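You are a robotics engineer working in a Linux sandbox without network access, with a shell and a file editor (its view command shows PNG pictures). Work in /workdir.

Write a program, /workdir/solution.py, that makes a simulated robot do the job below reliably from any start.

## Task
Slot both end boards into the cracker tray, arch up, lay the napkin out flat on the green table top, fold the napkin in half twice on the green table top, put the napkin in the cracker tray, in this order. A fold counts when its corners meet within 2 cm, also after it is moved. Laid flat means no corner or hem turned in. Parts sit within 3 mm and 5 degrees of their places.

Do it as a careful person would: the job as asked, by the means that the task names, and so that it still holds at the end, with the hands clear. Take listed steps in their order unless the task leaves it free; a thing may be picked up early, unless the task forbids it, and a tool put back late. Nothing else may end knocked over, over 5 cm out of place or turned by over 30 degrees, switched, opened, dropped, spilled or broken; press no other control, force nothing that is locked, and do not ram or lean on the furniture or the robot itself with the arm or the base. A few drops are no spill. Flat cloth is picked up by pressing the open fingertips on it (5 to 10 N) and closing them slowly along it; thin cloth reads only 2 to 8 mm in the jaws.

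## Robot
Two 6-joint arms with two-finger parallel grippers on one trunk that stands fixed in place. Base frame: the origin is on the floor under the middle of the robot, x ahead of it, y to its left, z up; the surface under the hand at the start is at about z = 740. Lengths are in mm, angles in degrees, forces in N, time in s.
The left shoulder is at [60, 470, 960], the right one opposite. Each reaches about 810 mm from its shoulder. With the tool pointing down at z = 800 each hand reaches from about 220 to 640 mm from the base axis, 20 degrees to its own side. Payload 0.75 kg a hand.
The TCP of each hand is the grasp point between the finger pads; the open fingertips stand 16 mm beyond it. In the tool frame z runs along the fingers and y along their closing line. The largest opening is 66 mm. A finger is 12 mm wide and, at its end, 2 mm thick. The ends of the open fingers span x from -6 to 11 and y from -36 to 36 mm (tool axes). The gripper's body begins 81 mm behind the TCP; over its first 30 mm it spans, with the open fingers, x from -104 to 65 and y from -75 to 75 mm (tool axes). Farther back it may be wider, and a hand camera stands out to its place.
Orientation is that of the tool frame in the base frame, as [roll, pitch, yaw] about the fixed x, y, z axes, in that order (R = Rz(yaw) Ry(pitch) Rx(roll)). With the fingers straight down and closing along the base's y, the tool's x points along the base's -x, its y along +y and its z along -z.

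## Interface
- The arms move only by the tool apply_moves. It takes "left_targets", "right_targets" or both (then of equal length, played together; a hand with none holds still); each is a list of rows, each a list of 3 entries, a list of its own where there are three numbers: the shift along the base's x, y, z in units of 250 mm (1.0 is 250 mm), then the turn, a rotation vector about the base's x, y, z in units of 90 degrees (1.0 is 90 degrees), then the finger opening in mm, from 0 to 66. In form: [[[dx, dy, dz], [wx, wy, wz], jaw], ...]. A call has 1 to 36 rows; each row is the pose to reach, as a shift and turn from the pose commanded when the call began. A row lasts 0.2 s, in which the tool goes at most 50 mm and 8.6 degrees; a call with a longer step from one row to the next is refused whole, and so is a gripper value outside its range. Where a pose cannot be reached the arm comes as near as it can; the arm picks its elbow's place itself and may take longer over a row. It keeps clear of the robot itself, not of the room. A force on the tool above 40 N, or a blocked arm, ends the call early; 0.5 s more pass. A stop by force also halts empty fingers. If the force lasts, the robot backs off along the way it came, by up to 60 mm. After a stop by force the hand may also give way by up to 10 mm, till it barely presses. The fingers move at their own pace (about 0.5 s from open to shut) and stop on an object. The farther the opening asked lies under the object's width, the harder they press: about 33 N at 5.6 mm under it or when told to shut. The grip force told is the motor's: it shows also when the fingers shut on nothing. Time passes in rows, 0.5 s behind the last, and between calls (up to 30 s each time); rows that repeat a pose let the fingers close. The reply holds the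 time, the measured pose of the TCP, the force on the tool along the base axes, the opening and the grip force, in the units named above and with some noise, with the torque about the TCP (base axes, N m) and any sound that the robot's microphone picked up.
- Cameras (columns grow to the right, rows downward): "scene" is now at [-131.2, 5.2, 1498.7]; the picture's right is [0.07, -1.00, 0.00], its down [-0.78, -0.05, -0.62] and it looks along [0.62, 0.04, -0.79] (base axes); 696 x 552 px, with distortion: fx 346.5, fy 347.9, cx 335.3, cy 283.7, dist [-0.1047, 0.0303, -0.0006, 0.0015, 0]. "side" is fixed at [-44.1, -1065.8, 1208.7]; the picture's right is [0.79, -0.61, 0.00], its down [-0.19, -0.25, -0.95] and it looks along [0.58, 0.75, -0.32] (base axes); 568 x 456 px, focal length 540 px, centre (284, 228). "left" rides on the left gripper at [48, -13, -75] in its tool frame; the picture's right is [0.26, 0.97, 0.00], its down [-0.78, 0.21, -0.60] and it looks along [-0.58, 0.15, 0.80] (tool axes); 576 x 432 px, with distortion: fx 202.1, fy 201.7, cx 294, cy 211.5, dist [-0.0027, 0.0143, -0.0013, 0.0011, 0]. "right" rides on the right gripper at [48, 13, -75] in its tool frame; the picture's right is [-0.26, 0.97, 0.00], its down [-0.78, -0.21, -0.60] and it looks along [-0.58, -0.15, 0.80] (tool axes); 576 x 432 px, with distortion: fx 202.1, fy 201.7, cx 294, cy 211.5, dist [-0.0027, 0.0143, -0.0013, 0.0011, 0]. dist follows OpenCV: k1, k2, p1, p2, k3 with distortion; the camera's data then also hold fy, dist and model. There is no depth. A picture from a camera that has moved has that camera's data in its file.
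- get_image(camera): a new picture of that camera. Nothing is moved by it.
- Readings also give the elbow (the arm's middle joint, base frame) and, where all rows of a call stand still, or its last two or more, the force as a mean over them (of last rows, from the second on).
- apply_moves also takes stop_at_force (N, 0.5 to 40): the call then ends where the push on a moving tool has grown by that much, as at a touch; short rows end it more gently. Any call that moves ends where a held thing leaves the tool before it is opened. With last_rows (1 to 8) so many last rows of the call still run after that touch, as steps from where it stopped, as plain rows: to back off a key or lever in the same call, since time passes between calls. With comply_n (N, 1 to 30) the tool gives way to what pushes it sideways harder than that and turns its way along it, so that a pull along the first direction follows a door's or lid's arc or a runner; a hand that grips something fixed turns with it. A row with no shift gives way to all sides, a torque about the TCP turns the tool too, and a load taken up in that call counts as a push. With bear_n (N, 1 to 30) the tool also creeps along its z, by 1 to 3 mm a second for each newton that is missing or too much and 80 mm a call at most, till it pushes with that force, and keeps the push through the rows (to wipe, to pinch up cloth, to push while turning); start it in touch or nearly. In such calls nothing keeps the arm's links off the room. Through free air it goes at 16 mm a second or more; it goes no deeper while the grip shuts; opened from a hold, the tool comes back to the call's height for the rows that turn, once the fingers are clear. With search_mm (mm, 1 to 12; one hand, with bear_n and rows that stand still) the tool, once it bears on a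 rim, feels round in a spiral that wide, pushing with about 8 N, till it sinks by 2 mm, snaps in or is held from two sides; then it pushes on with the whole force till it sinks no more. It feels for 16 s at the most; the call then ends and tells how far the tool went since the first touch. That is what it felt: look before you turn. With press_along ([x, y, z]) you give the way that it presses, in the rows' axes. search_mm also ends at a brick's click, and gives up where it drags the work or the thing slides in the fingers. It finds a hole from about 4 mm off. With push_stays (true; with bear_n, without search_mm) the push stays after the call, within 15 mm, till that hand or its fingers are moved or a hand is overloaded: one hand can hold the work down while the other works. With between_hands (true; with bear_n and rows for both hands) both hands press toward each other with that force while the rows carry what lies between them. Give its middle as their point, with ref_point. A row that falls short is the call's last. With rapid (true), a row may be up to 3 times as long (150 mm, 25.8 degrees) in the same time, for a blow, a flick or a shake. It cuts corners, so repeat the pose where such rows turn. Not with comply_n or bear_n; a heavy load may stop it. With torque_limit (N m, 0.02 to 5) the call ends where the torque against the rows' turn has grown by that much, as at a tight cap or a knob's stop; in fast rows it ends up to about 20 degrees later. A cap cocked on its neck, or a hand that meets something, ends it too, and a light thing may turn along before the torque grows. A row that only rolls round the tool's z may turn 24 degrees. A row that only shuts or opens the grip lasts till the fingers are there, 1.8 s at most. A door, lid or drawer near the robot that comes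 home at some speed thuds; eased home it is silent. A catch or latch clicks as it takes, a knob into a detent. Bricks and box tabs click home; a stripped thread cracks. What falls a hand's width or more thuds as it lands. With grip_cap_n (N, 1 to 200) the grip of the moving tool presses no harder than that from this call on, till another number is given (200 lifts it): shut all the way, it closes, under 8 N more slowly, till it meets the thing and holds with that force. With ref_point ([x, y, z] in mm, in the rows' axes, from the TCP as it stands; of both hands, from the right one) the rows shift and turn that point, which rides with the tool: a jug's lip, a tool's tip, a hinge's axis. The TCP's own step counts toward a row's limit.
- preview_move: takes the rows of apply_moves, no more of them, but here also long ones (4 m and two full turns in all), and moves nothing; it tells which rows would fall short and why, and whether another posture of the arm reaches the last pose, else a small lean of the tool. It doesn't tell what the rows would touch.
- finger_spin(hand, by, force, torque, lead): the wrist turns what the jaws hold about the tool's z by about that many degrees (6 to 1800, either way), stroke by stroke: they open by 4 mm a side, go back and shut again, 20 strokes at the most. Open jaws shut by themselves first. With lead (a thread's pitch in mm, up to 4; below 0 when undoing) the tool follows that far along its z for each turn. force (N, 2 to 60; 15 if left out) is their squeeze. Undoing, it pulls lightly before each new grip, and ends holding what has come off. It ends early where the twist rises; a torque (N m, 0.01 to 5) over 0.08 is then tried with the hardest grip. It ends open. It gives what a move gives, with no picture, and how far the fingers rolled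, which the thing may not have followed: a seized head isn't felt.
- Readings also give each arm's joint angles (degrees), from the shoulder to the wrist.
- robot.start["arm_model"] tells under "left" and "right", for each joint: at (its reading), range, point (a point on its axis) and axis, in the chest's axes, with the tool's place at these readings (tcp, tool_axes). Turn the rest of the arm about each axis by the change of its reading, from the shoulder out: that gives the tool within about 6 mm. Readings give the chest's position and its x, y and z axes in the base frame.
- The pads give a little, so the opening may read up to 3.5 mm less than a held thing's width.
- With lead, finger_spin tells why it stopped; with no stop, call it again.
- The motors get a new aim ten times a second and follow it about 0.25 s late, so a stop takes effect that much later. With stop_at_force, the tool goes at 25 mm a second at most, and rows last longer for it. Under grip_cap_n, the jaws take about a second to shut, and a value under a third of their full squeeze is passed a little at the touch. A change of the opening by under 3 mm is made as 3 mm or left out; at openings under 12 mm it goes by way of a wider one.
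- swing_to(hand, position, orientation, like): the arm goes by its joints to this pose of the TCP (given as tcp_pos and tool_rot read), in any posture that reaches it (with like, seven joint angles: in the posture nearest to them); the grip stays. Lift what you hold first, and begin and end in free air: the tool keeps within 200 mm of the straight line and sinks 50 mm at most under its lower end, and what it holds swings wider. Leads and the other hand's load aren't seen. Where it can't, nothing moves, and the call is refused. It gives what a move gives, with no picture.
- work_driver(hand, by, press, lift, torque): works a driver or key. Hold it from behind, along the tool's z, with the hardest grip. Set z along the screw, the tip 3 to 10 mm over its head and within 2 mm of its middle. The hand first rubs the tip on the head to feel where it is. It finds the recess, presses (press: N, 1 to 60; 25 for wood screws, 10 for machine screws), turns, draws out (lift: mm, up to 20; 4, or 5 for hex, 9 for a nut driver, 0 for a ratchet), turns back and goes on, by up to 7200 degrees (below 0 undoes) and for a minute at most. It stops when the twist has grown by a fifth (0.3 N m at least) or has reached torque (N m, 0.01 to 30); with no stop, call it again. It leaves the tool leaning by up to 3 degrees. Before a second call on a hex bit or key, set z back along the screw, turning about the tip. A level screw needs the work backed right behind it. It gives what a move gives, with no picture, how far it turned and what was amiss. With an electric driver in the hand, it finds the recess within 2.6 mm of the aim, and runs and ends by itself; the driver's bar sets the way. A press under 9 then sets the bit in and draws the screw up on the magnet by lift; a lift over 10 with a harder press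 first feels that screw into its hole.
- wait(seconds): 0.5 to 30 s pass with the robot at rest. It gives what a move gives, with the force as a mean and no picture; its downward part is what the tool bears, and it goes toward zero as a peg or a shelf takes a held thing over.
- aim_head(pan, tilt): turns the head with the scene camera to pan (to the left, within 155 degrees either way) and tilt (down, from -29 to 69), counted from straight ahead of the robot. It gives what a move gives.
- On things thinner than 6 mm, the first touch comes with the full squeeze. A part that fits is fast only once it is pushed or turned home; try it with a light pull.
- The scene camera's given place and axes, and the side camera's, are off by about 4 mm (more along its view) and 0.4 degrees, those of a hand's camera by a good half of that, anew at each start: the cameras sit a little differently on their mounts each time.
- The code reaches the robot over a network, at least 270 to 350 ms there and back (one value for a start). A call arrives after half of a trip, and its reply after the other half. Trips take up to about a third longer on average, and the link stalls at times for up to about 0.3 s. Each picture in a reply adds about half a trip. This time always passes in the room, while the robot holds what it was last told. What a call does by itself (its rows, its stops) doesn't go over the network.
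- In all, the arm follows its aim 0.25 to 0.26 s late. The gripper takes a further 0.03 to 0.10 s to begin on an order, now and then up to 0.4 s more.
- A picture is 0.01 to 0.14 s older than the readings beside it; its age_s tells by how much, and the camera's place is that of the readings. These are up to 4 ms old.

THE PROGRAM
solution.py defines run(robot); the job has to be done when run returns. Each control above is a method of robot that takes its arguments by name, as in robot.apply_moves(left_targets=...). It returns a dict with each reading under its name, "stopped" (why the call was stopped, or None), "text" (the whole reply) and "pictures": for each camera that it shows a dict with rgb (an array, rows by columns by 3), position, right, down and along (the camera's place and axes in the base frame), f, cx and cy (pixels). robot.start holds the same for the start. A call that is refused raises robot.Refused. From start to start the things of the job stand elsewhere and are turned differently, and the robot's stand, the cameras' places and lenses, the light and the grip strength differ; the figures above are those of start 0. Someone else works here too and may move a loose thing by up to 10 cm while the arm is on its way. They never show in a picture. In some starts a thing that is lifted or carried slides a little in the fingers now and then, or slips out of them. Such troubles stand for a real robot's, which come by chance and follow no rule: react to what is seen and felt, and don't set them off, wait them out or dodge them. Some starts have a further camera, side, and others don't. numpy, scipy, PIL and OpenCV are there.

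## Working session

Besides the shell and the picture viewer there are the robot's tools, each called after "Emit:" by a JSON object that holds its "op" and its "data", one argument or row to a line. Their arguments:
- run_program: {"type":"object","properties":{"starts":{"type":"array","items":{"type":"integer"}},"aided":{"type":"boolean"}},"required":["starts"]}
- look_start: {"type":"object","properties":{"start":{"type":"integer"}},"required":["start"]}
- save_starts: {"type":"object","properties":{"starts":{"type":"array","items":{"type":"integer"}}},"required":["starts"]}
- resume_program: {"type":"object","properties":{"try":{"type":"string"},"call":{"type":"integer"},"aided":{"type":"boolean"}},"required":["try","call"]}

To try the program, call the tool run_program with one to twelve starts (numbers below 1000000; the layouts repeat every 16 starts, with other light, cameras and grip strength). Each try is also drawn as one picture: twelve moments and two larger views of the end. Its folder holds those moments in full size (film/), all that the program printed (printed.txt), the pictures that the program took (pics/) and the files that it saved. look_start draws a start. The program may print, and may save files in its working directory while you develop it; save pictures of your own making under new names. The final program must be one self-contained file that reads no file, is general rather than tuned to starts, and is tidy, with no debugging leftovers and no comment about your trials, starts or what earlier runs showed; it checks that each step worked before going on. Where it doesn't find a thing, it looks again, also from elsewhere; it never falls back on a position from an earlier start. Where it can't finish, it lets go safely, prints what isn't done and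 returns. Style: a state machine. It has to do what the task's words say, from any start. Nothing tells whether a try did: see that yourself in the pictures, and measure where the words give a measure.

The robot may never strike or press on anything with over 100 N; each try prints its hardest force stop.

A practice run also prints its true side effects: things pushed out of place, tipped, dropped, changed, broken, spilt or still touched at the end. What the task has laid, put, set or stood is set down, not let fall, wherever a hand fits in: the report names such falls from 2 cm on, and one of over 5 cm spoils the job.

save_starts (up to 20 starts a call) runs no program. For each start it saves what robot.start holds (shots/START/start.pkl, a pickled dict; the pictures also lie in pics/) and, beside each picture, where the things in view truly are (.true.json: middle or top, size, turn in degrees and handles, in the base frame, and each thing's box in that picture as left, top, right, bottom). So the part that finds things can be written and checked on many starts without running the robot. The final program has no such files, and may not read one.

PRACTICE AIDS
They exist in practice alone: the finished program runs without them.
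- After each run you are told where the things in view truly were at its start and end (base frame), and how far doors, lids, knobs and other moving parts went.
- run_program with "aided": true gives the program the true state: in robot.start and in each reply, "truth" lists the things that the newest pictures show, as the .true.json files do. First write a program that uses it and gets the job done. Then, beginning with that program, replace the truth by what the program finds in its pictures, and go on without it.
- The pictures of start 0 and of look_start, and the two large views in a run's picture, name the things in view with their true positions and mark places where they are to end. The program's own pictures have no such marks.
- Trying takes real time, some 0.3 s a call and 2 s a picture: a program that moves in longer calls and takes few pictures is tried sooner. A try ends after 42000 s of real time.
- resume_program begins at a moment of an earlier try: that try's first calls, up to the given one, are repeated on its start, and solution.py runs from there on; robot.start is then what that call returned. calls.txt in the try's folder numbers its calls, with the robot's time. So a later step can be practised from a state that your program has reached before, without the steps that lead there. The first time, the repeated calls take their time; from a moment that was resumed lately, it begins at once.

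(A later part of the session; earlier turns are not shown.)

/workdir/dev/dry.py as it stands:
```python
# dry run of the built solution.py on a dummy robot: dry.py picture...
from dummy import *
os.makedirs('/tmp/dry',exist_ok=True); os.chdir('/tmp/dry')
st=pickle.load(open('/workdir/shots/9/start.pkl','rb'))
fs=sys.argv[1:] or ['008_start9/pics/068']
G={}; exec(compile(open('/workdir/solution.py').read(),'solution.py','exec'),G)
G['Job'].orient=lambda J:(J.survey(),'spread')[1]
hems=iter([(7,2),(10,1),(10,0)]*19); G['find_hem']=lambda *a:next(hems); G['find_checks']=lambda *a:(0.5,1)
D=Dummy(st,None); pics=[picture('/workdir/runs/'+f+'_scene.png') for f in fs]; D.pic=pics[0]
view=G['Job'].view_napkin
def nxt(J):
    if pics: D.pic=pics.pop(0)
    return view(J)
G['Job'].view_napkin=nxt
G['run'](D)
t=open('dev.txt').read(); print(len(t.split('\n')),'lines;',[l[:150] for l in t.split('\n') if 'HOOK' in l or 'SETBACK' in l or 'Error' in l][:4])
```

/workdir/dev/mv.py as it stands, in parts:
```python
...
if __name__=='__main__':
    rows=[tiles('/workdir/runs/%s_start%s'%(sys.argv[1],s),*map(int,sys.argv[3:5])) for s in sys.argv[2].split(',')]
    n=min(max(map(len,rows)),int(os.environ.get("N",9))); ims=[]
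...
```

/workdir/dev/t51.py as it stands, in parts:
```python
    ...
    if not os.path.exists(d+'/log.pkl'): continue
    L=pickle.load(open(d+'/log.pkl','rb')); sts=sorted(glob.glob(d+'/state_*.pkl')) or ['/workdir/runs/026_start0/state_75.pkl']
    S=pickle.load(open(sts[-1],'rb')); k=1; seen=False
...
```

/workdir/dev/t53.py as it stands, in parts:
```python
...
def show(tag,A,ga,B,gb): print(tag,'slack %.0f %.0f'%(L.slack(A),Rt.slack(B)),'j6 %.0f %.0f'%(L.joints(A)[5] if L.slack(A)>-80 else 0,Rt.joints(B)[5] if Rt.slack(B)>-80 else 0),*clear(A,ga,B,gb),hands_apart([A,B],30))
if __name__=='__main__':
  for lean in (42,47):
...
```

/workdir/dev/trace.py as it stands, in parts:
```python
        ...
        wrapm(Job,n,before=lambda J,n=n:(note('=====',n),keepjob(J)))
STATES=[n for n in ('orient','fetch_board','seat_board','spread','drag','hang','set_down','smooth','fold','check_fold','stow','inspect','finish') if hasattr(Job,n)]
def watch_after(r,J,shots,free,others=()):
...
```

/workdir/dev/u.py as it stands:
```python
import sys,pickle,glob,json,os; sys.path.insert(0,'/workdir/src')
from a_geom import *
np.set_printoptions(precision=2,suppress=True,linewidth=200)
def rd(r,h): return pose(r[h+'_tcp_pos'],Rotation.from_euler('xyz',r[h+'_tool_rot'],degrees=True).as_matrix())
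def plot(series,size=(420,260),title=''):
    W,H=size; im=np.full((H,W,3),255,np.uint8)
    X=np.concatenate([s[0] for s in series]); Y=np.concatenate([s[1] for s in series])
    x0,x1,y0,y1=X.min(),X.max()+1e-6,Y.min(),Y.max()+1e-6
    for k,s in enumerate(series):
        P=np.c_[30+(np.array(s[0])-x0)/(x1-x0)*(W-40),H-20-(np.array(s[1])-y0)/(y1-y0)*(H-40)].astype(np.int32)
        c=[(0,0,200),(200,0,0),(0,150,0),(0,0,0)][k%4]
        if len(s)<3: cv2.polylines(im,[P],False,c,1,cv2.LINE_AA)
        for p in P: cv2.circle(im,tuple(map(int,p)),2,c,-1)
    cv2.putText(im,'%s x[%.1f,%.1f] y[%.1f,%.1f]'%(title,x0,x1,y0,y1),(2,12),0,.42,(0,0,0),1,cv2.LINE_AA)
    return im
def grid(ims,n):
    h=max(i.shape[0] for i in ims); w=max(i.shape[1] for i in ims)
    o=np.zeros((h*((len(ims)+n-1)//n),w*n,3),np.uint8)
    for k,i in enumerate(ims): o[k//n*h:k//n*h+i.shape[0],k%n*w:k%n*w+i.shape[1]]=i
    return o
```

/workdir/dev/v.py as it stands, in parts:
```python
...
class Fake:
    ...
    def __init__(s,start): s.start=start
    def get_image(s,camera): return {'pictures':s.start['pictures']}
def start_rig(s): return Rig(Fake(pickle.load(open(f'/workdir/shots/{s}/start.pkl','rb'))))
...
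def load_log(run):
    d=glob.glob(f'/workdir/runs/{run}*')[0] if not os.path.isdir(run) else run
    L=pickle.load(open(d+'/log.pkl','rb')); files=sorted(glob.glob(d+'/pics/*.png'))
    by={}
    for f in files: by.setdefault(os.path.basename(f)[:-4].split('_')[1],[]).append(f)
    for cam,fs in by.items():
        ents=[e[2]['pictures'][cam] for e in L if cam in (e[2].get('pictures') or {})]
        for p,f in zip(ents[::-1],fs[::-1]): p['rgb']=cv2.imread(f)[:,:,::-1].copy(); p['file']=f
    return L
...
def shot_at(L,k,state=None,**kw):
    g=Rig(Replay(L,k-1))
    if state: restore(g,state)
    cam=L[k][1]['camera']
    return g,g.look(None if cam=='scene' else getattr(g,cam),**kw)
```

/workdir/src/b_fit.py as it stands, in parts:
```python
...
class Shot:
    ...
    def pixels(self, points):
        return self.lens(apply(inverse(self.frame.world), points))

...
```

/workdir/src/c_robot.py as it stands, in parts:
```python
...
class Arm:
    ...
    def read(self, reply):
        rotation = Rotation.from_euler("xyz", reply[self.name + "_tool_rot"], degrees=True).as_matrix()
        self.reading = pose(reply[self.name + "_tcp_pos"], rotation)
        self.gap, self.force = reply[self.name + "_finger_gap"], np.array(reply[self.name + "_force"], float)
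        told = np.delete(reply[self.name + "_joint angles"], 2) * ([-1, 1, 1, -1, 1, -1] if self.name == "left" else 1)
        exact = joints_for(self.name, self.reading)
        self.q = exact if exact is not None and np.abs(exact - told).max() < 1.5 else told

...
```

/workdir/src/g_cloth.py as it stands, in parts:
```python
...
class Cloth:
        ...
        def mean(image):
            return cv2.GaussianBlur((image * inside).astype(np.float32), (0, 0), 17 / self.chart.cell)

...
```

```bash
cd /workdir; grep -v "follow\|watch\|fit\|go err" runs/060_start0/dev.txt | cut -c1-260 | tail -32; ls runs/060_start0 runs/060_start0/pics | grep "png\|pkl" | tr '\n' ' '
```

```text
[45 t242 r238] seated [('crack', [416.0, -350.0, 761.0], -8.0, 0), ('end b', [401.0, -465.0, 777.0], -8.0, 0), ('end b', [432.0, -235.0, 777.0], -8.0, 0)]
[47 t246 r250] VIEW (274,216,1) (273,-118,1) (619,-125,5) (621,221,1) top 10 open 0.99 d [334 346 346 347 485 486]
[47 t246 r250]    cloth [[280, -119], [624, -125], [622, 223], [277, 218]] len [344. 348. 345. 337.] blunt [2. 3. 0. 1.] rag [3. 3. 2. 9.] area 1.02 skew -4 flaws 1.1
[47 t246 r250] take l [449. 207.] yaw -90 lean 0 r [ 452. -109.] yaw -90 lean 0
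[52 t264 r366] pinch l tip [455. 202. 742.] F [-3.  2. 14.] gap 2.1 fl 1.6 r tip [ 454. -103.  743.] F [-6. -4. 13.] gap 7.4 fl 2.1 (301,225,1) (300,-123,1) (602,-129,4) (607,219,1) top 18 open 0.90 d [302 306 348 348 460 465]
[57 t277 r479] released (443,271,1) (444,-76,1) (444,-75,8) (447,269,1) top 22 open 0.50 d [  4   7 344 345 346 347]
[58 t282 r520] fold1 (443,271,1) (444,-76,1) (444,-75,8) (447,269,1) g1.9/16.0 l tip [291. 255. 746.] F [0. 0. 2.] gap 1.9 fl 1.6 r tip [ 264. -520. 1063.] F [ 0.  1. -4.] gap 16.0 fl 2.1
[59 t282 r527] l [326. 242.] yaw -105 lean 0 z24 l [360. 225.] yaw -120 lean 0 z26 l [388. 201.] yaw -135 lean 0 z26 l [410. 171.] yaw -150 lean 0 z26 l [423. 137.] yaw -165 lean 0 z29 l [427. 101.] yaw 180 lean 0 z36 l [422.  68.] yaw 165 lean 0 z45 l [409.  
[60 t291 r621] wipe 0 (433,-72,4) (444,-76,1) (445,-76,6) (431,-72,3) g1.9/16.0 l tip [307. -45. 812.] F [  5. -10.  -1.] gap 1.9 fl 1.6 r tip [ 264. -520. 1064.] F [-1.  1. -2.] gap 16.0 fl 2.1
[61 t294 r642] wipe 0 (438,-77,4) (446,-75,1) (447,-75,3) (436,-76,3) g1.9/16.0 l tip [290. -61. 748.] F [-3.  8.  2.] gap 1.9 fl 1.6 r tip [ 264. -520. 1064.] F [ 0.  0. -1.] gap 16.0 fl 2.1
[63 t297 r668] released (438,-76,4) (445,-75,1) (446,-75,3) (436,-76,3) top 15 open 0.26 d [ 2  2  8  8  9 10]
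[63 t297 r668] left off (438,-76,4) (445,-75,1) (446,-75,3) (436,-76,3) g16.0/16.0 l tip [276. -59. 817.] F [ 0.  0. -3.] gap 16.0 fl 1.6 r tip [ 264. -520. 1065.] F [ 1.  1. -2.] gap 16.0 fl 2.1
[66 t303 r685] VIEW (438,-76,4) (445,-75,1) (446,-75,3) (436,-76,3) top 15 open 0.26 d [ 2  2  8  8  9 10]
[66 t303 r685]    cloth [[273, -76], [449, -75], [455, 98], [281, 94]] len [176. 173. 174. 170.] blunt [5. 2. 3. 1.] rag [1. 3. 2. 3.] area 0.26 skew 15 flaws 24.7
[66 t303 r685] off (438,-76,4) (445,-75,1) (446,-75,3) (436,-76,3) g16.0/16.0 l tip [ 266.  480. 1061.] F [-1. -1. -1.] gap 16.0 fl 1.6 r tip [ 265. -520. 1065.] F [ 1.  1. -1.] gap 16.0 fl 2.1
[71 t316 r732] pressed (438,-75,4) (446,-74,1) (447,-74,3) (436,-75,3) g16.0/65.7 l tip [ 267.  480. 1063.] F [ 0. -1. -0.] gap 16.0 fl 1.6 r tip [367.  13. 744.] F [-2. -3.  5.] gap 65.7 fl 2.1
[73 t320 r790] twisted (383,-104,4) (390,-108,1) (391,-109,4) (381,-103,3) g16.0/65.7 l tip [ 267.  480. 1063.] F [ 1. -1. -1.] gap 16.0 fl 1.6 r tip [389.   5. 806.] F [ 1.  1. -3.] gap 65.7 fl 2.1
[76 t326 r813] VIEW (383,-104,4) (390,-108,1) (391,-109,4) (381,-103,3) top 14 open 0.27 d [ 2  3  9  9 10 12]
[76 t326 r813]    cloth [[257, 10], [393, -107], [513, 17], [383, 133]] len [180. 173. 174. 175.] blunt [8. 1. 2. 4.] rag [2. 2. 8. 6.] area 0.27 skew 16 flaws 24.5
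[76 t326 r813] r [393. -95.] yaw -87 lean 0
[82 t339 r854] funnel (383,-103,4) (390,-108,1) (391,-109,4) (382,-102,3) g16.0/65.9 l tip [ 266.  481. 1064.] F [ 0. -0. -1.] gap 16.0 fl 1.6 r tip [398. -88. 742.] F [ -8. -12.  11.] gap 65.9 fl 2.1
[83 t339 r861] miss [ 5.4 -5.7  1.8] -0.27409823859380755
[84 t346 r940] shut (387,-94,14) (392,-97,10) (390,-97,11) (388,-90,4) g16.0/4.2 l tip [ 267.  481. 1064.] F [ 1.  0. -0.] gap 16.0 fl 1.6 r tip [392. -80. 741.] F [-6. -8. 10.] gap 4.2 fl 0.9
[86 t348 r970] lifted (388,-93,36) (393,-96,28) (391,-96,33) (389,-89,26) g16.0/3.6 l tip [ 267.  481. 1064.] F [ 1. -1. -1.] gap 16.0 fl 1.6 r tip [393. -79. 763.] F [ 0. -1. -3.] gap 3.6 fl 0.9
[89 t351 r1014] haul 0 (415,-168,68) (418,-172,59) (418,-171,65) (417,-165,58) g16.0/3.6 l tip [ 267.  481. 1064.] F [ 0. -0. -0.] gap 16.0 fl 1.6 r tip [ 422. -155.  795.] F [ 6.  6. -3.] gap 3.6 fl 0.9
[90 t353 r1036] haul 1 (408,-223,98) (411,-226,89) (411,-226,95) (409,-219,88) g16.0/3.6 l tip [ 267.  481. 1064.] F [ 1. -0.  0.] gap 16.0 fl 1.6 r tip [ 414. -210.  824.] F [ 5.  4. -2.] gap 3.6 fl 0.9
[92 t355 r1070] haul 2 (418,-294,97) (421,-290,77) (421,-296,94) (419,-290,87) g16.0/3.6 l tip [ 267.  481. 1064.] F [ 1. -0.  0.] gap 16.0 fl 1.6 r tip [ 422. -280.  823.] F [ 5.  4. -2.] gap 3.6 fl 0.9
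[94 t358 r1114] haul 3 (435,-361,80) (436,-355,60) (438,-362,76) (434,-357,70) g16.0/3.6 l tip [ 267.  481. 1064.] F [ 1.  0. -0.] gap 16.0 fl 1.6 r tip [ 436. -348.  806.] F [ 4.  3. -2.] gap 3.6 fl 0.9
[96 t361 r1167] haul 4 (459,-421,55) (447,-381,10) (461,-420,43) (458,-416,43) g16.0/2.3 l tip [ 267.  481. 1064.] F [-1.  0.  0.] gap 16.0 fl 1.6 r tip [ 459. -408.  782.] F [-1.  0.  1.] gap 2.3 fl 0.9
[97 t362 r1198] haul 5 (472,-445,25) (453,-395,9) (473,-443,13) (471,-440,14) g16.0/2.3 l tip [ 267.  481. 1064.] F [ 0. -0.  1.] gap 16.0 fl 1.6 r tip [ 471. -432.  753.] F [-6.  0.  4.] gap 2.3 fl 0.9
[100 t367 r1265] free (465,-450,20) (453,-396,9) (466,-446,12) (462,-445,10) g16.0/22.2 l tip [ 267.  481. 1064.] F [ 0. -0.  0.] gap 16.0 fl 1.6 r tip [ 469. -432.  833.] F [ 0.  1. -3.] gap 22.2 fl 0.9
[102 t373 r1281] tray (465,-450,20) (453,-396,9) (466,-446,12) (462,-445,10) g16.0/22.2 l tip [ 267.  481. 1064.] F [ 0.  0. -1.] gap 16.0 fl 1.6 r tip [ 266. -519. 1063.] F [-0.  0. -3.] gap 22.2 fl 0.9
film.png log.pkl state_0.pkl state_10.pkl state_21.pkl state_32.pkl state_55.pkl state_66.pkl 082_scene.png 083_scene.png 085_right.png 086_scene.png 095_right.png 096_scene.png 101_right.png 102_scene.png 106_scene.png 108_right.png 109_scene.png 118_right.png 119_scene.png 126_right.png 128_scene.png 132_scene.png 146_scene.png 151_left.png 154_scene.png 163_right.png 165_scene.png 170_right.png 172_right.png 175_right.png 177_right.png 178_scene.png 181_scene.png 183_scene.png 185_scene.png 188_right.png 191_right.png 193_scene.png 
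```

```bash
cd /workdir; python3 - <<'E'
import cv2,numpy as np
d='runs/060_start0/pics/'
def c(f,x,y,w,h): return cv2.resize(cv2.imread(d+f+'.png')[y:y+h,x:x+w],(400,336),interpolation=cv2.INTER_CUBIC)
H=(130,10,330,277)
ims=[c('165_scene',240,240,160,134),c('172_right',*H),c('175_right',*H),c('177_right',*H),c('181_scene',300,200,220,185),c('183_scene',330,200,220,185),c('185_scene',360,200,220,185),c('188_right',*H),c('191_right',*H),c('193_scene',400,230,160,134),c('178_scene',240,200,220,185),c('170_right',*H)]
cv2.imwrite('v/a.png',np.vstack([np.hstack(ims[k:k+4]) for k in (0,4,8)]))
E
```

```text
(no output)
```

View /workdir/v/a.png

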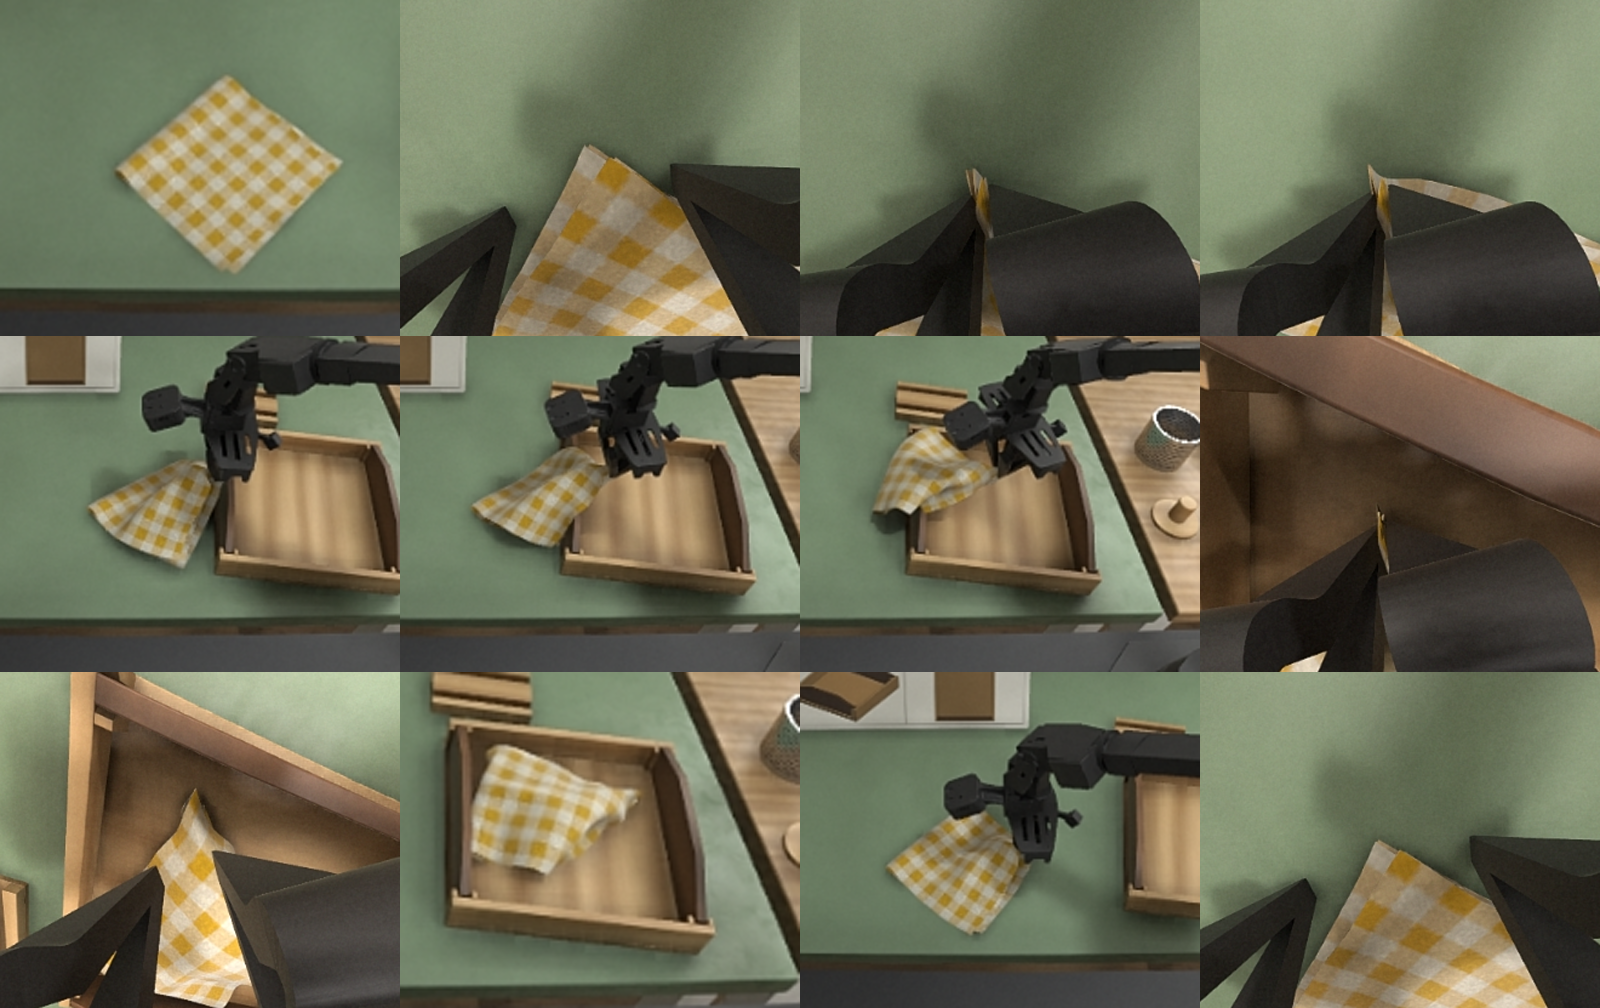

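```bash
cd /workdir
for s in $(ls -d runs/026_start* | sed 's/.*start//' | sort -n); do echo "== $s"; grep "=====\|SETBACK\|cloth \[\|VIEW\|REFUSED\|stopped" runs/026_start$s/dev.txt | awk '/===== fold/{exit} {print}' | python3 -c "
import sys,re
out=[]
for l in sys.stdin:
    if 'VIEW' in l:
        m=re.search(r'open (\S+) d \[(.*)\]',l); out.append('| t%s o%s %s'%(re.search(r' t(\d+)',l).group(1),m.group(1),m.group(2).split()[0]) if m else '| unseen')
    elif 'cloth [' in l: out.append('f'+l.split()[-1])
    elif '=====' in l:
        w=l.split()[-1]
        if w not in('spread','orient'): out.append(w.upper())
    elif 'SETBACK' in l:
        t='<'+l.split('SETBACK in')[1].strip()[:50]+'>'
        if not out[-1].startswith('<'): out.append(t)
    elif 'REFUSED' in l: out.append('REFUSED')
print(' '.join(out))"; done
```

```text
== 0
| t36 o0.28 86 f23.9 DRAG | t60 o0.44 128 f19.2 HANG | t114 o0.92 243 f4.5 HANG | t160 o0.99 334 f1.1
== 2
| t36 o0.29 95 f23.0 DRAG | t58 o0.30 74 f23.7 HANG | t114 o0.69 165 f10.7 HANG | t165 o0.90 315 f3.4 SMOOTH | t186 o0.92 314 f4.0 SMOOTH | t208 o0.93 313 f3.4 HANG | t257 o1.00 332 f5.1 HANG | t302 o0.96 325 f3.5 SMOOTH | t320 o0.97 338 f3.5 SMOOTH | t341 o0.98 339 f3.5 HANG | t389 o1.00 341 f2.6 SMOOTH | t408 o1.00 342 f3.2 SMOOTH | t429 o1.00 339 f0.6
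== 3
| t35 o0.32 113 f23.2 DRAG | t58 o0.63 174 f12.0 HANG REFUSED <bear apply_moves was refused: row 3 steps farther > SET_DOWN | t112 o0.89 236 f3.6 SMOOTH HANG | t159 o0.95 311 f2.1 SMOOTH HANG | t212 o0.93 306 f4.4 SMOOTH | t233 o0.95 307 f3.5 SMOOTH HANG | t280 o0.96 309 f2.1
== 4
| t35 o0.26 105 f24.8 DRAG | t57 o0.41 116 f19.9 HANG <follow the napkin slipped from the fingers> SET_DOWN | t107 o0.83 212 f4.5 SMOOTH HANG | t157 o0.98 334 f0.6
== 5
| t36 o0.24 97 f25.2 DRAG | t58 o0.63 169 f14.3 HANG | t111 o0.97 314 f1.9 SMOOTH | t132 o0.97 313 f1.7 SMOOTH | t151 o0.97 316 f1.7 HANG | t196 o0.97 329 f1.4 SMOOTH | t214 o1.00 337 f0.9
== 7
| t34 o0.28 82 f23.9 DRAG | t57 o0.33 111 f23.1 HANG | t108 o0.52 42 f19.4 HANG <follow the napkin slipped from the fingers> SET_DOWN | t155 o0.50 45 f20.4 HANG <hang the napkin cannot be lifted> SET_DOWN | t187 o0.49 96 f20.8 HANG REFUSED <bear apply_moves was refused: row 3 steps farther >
== 8
| t35 o0.27 93 f24.5 DRAG | t57 o0.36 105 f21.5 HANG | t104 o0.57 150 f17.9 HANG REFUSED <bear apply_moves was refused: row 3 steps farther > SET_DOWN | t155 o0.43 123 f21.6 HANG | t210 o0.45 90 f18.7 HANG | t271 o0.80 257 f7.1 HANG | t325 o0.96 284 f2.6 SMOOTH | t345 o0.97 315 f1.8
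== 9
| t36 o0.33 103 f22.8 DRAG | t58 o0.65 179 f11.5 HANG REFUSED <bear apply_moves was refused: row 3 steps farther > SET_DOWN | t111 o0.84 266 f6.5 HANG | t156 o0.86 276 f5.7 HANG REFUSED <bear apply_moves was refused: row 3 steps farther > SET_DOWN | t208 o0.81 238 f6.7 HANG <follow the napkin slipped from the fingers>
== 10
| t35 o0.30 92 f23.4 DRAG | t56 o0.50 121 f16.9 HANG REFUSED <bear apply_moves was refused: row 3 steps farther > SET_DOWN | t112 o0.82 305 f5.7 HANG | t173 o0.95 320 f3.0 SMOOTH | t194 o0.96 327 f2.4 SMOOTH | t215 o0.98 335 f2.1 HANG | t262 o0.97 322 f1.9
== 11
| t35 o0.33 100 f22.9 DRAG | t59 o0.71 178 f10.8 HANG | t113 o0.84 252 f4.6 HANG | t164 o0.86 287 f4.2 SMOOTH | t185 o0.94 302 f2.6 SMOOTH <draw the left arm did not arrive> SET_DOWN <view_napkin the left arm did not arrive> SET_DOWN | t199 o0.94 302 f2.6 SMOOTH | t220 o0.96 325 f2.1 HANG | t269 o0.99 333 f1.2
== 13
| t35 o0.24 99 f25.6 DRAG | t57 o0.66 160 f12.1 HANG REFUSED <bear apply_moves was refused: row 3 steps farther > SET_DOWN | t108 o0.80 212 f6.3 HANG | t159 o0.93 281 f2.9 SMOOTH | t179 o0.96 277 f3.2 SMOOTH HANG | t227 o0.94 312 f5.1 HANG | t276 o0.93 304 f3.6 SMOOTH | t297 o0.97 322 f2.4 SMOOTH | t319 o1.00 344 f0.4
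== 15
| t34 o0.30 106 f23.9 DRAG | t54 o0.43 130 f19.0 HANG | t113 o0.77 237 f8.6 HANG | t176 o0.69 137 f11.0 HANG | t227 o0.78 191 f9.7 HANG <follow the napkin slipped from the fingers> SET_DOWN <set_down the right arm did not arrive> SET_DOWN | t279 o0.74 166 f10.3 HANG | t326 o0.85 207 f7.8
```

```bash
cd /workdir/dev; cat > sv.py <<'E'
# montage of napkin views (top-down rectified): sv.py RUN starts... ; env MIN = least share, N = per row
from v import *
def views(run):
    L=load_log(run); d=glob.glob(f'/workdir/runs/{run}*')[0] if not os.path.isdir(run) else run; t=open(d+'/dev.txt').read().split('\n'); out=[]; last=''
    for i,l in enumerate(t):
        if '=====' in l and l.split()[-1] not in('spread','check_fold'): last=l.split()[-1]
        if 'cloth [' in l:
            k=int(l[1:].split()[0]); 
            while L[k][0]!='get_image' or L[k][1]['camera']!='scene': k-=1
            st=sorted((int(os.path.basename(f)[6:-4]),f) for f in glob.glob(d+'/state_*.pkl')); st=[f for n,f in st if n<=k][-1]
            out.append((k,last,float(l.split('area ')[1].split()[0]),float(l.split()[-1]),L,st,t[i-1]))
    return out
def tile(k,last,area,flaw,L,st,view,tag,S=250,span=460):
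    g,sh=shot_at(L,k,st); C=np.array([[int(x) for x in m] for m in re.findall(r'\((-?\d+),(-?\d+),(-?\d+)\)',view)],float); m=C.mean(0) if len(C) else np.array([430,60,0])
    u,v=np.meshgrid(np.linspace(span/2,-span/2,S),np.linspace(span/2,-span/2,S),indexing='ij')
    P=np.c_[(m[0]+u).ravel(),(m[1]+v).ravel(),np.full(u.size,741.)]; px=sh.pixels(P).reshape(S,S,2).astype(np.float32)
    im=cv2.remap(sh.rgb[:,:,::-1].astype(np.uint8),px[...,0],px[...,1],cv2.INTER_CUBIC)
    for c in C: cv2.circle(im,(int((span/2-(c[1]-m[1]))/span*S),int((span/2-(c[0]-m[0]))/span*S)),2,(0,0,255),-1)
    cv2.putText(im,'%s@%d %s f%.1f'%(tag,k,last,flaw),(2,12),0,.42,(255,255,255),1); return im
if __name__=='__main__':
    n=int(os.environ.get('N',6)); lo=float(os.environ.get('MIN',.8)); hi=float(os.environ.get('MAX',9))
    ims=[tile(*v,s,S=1560//n) for s in sys.argv[2:] for v in views('/workdir/runs/%s_start%s'%(sys.argv[1],s)) if lo<=v[2]<=hi]
    ims+=[ims[0]*0]*(-len(ims)%n); cv2.imwrite('/workdir/v/a.png',np.vstack([np.hstack(ims[k:k+n]) for k in range(0,len(ims),n)])); print(len(ims))
E
MIN=0.85 python3 sv.py 026 2 3 5 13
```

```text
30
```

View /workdir/v/a.png

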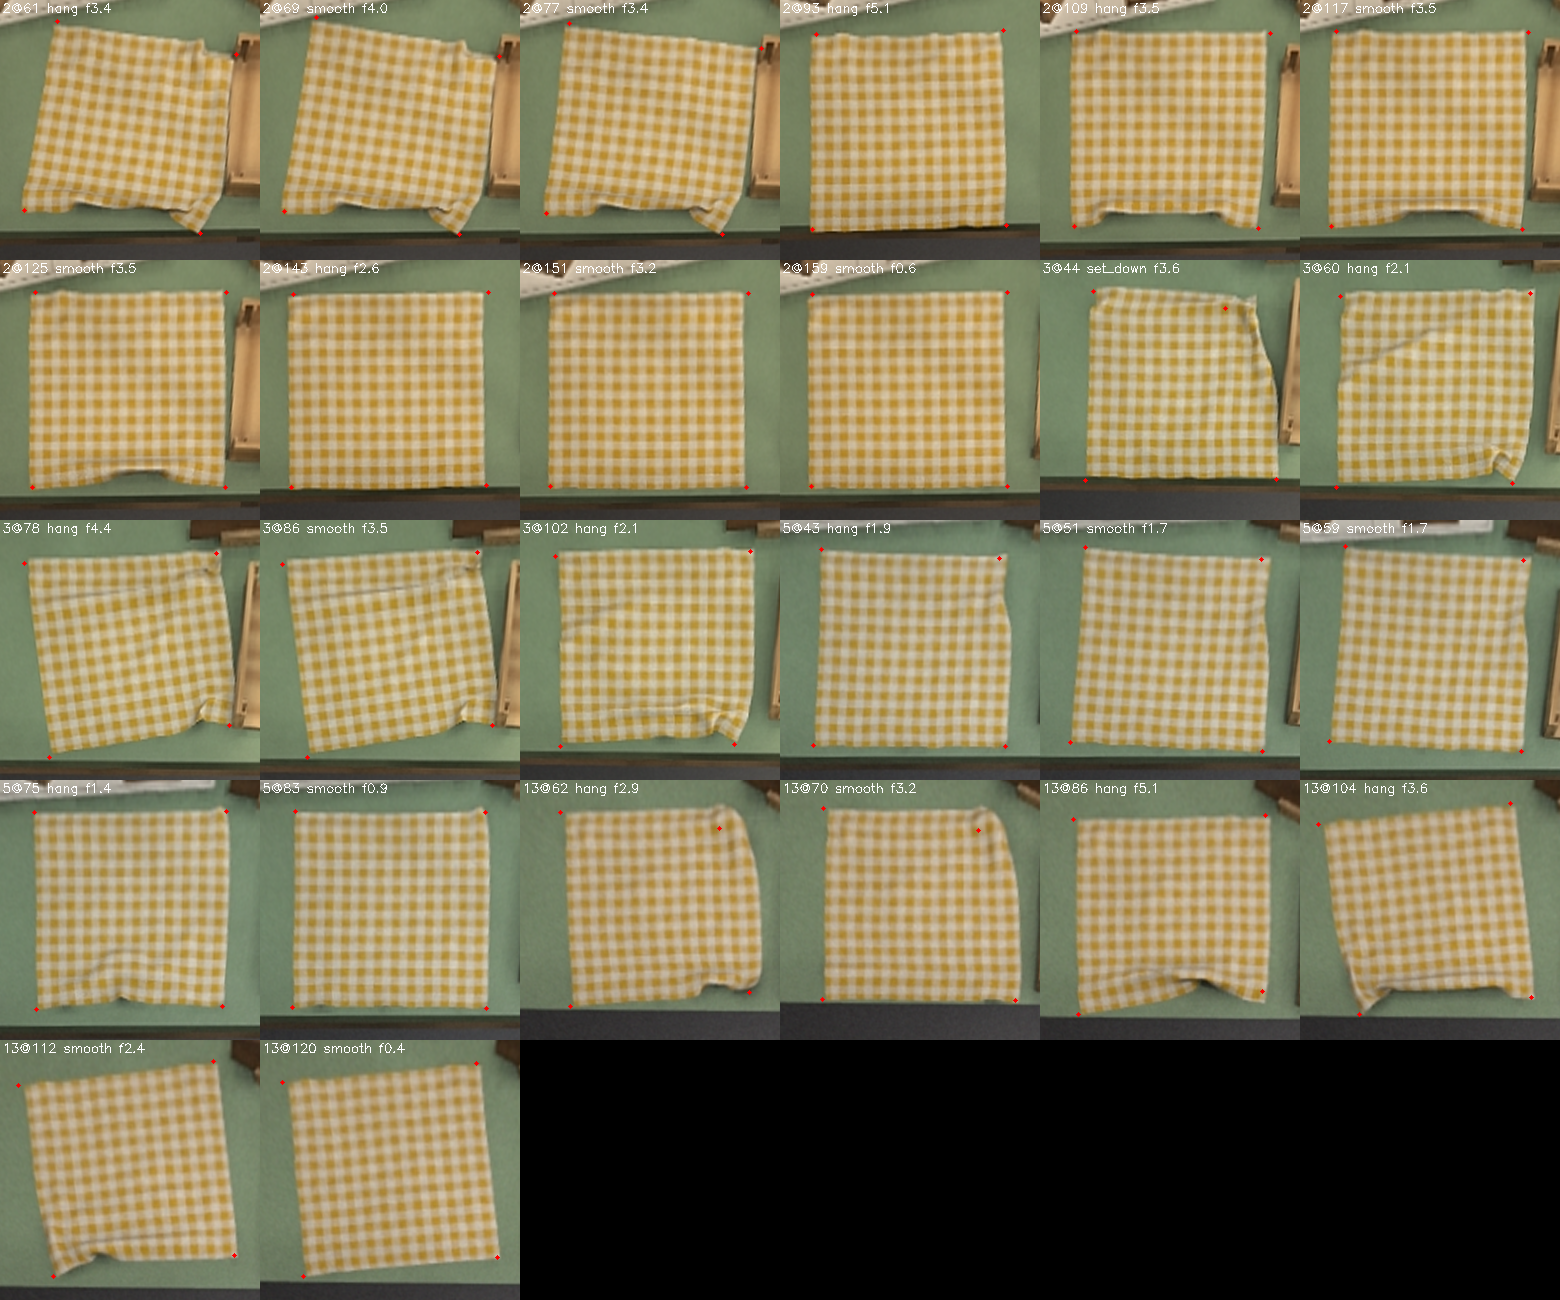

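```bash
cd /workdir; ls; wc -l src/* dev/fold.py dev/e42.py dev/e41.py dev/harness.py dev/trace.py dev/lab.py dev/dry.py dev/dummy.py; cat build.sh
```

```text
build.sh
dev
pics
runs
shots
solution.py
src
src_024
src_ctx12
start0
v
   122 src/a_geom.py
   289 src/b_fit.py
   255 src/c_robot.py
   204 src/d_survey.py
   205 src/e_reach.py
   211 src/f_boards.py
   160 src/g_cloth.py
   342 src/h_plans.py
   154 src/i_hands.py
   219 src/j_job.py
    23 dev/fold.py
    33 dev/e42.py
    43 dev/e41.py
    49 dev/harness.py
    70 dev/trace.py
   143 dev/lab.py
    16 dev/dry.py
    31 dev/dummy.py
  2569 total
#!/bin/bash
# build.sh            -> final program;  build.sh dev/x.py ... -> with harness and experiment
cd /workdir
if [ $# -eq 0 ]; then cat src/[a-z]_*.py > solution.py; else cat src/[a-z]_*.py dev/harness.py "$@" > solution.py; fi
python3 -m py_compile solution.py && rm -rf __pycache__; wc -l solution.py
```

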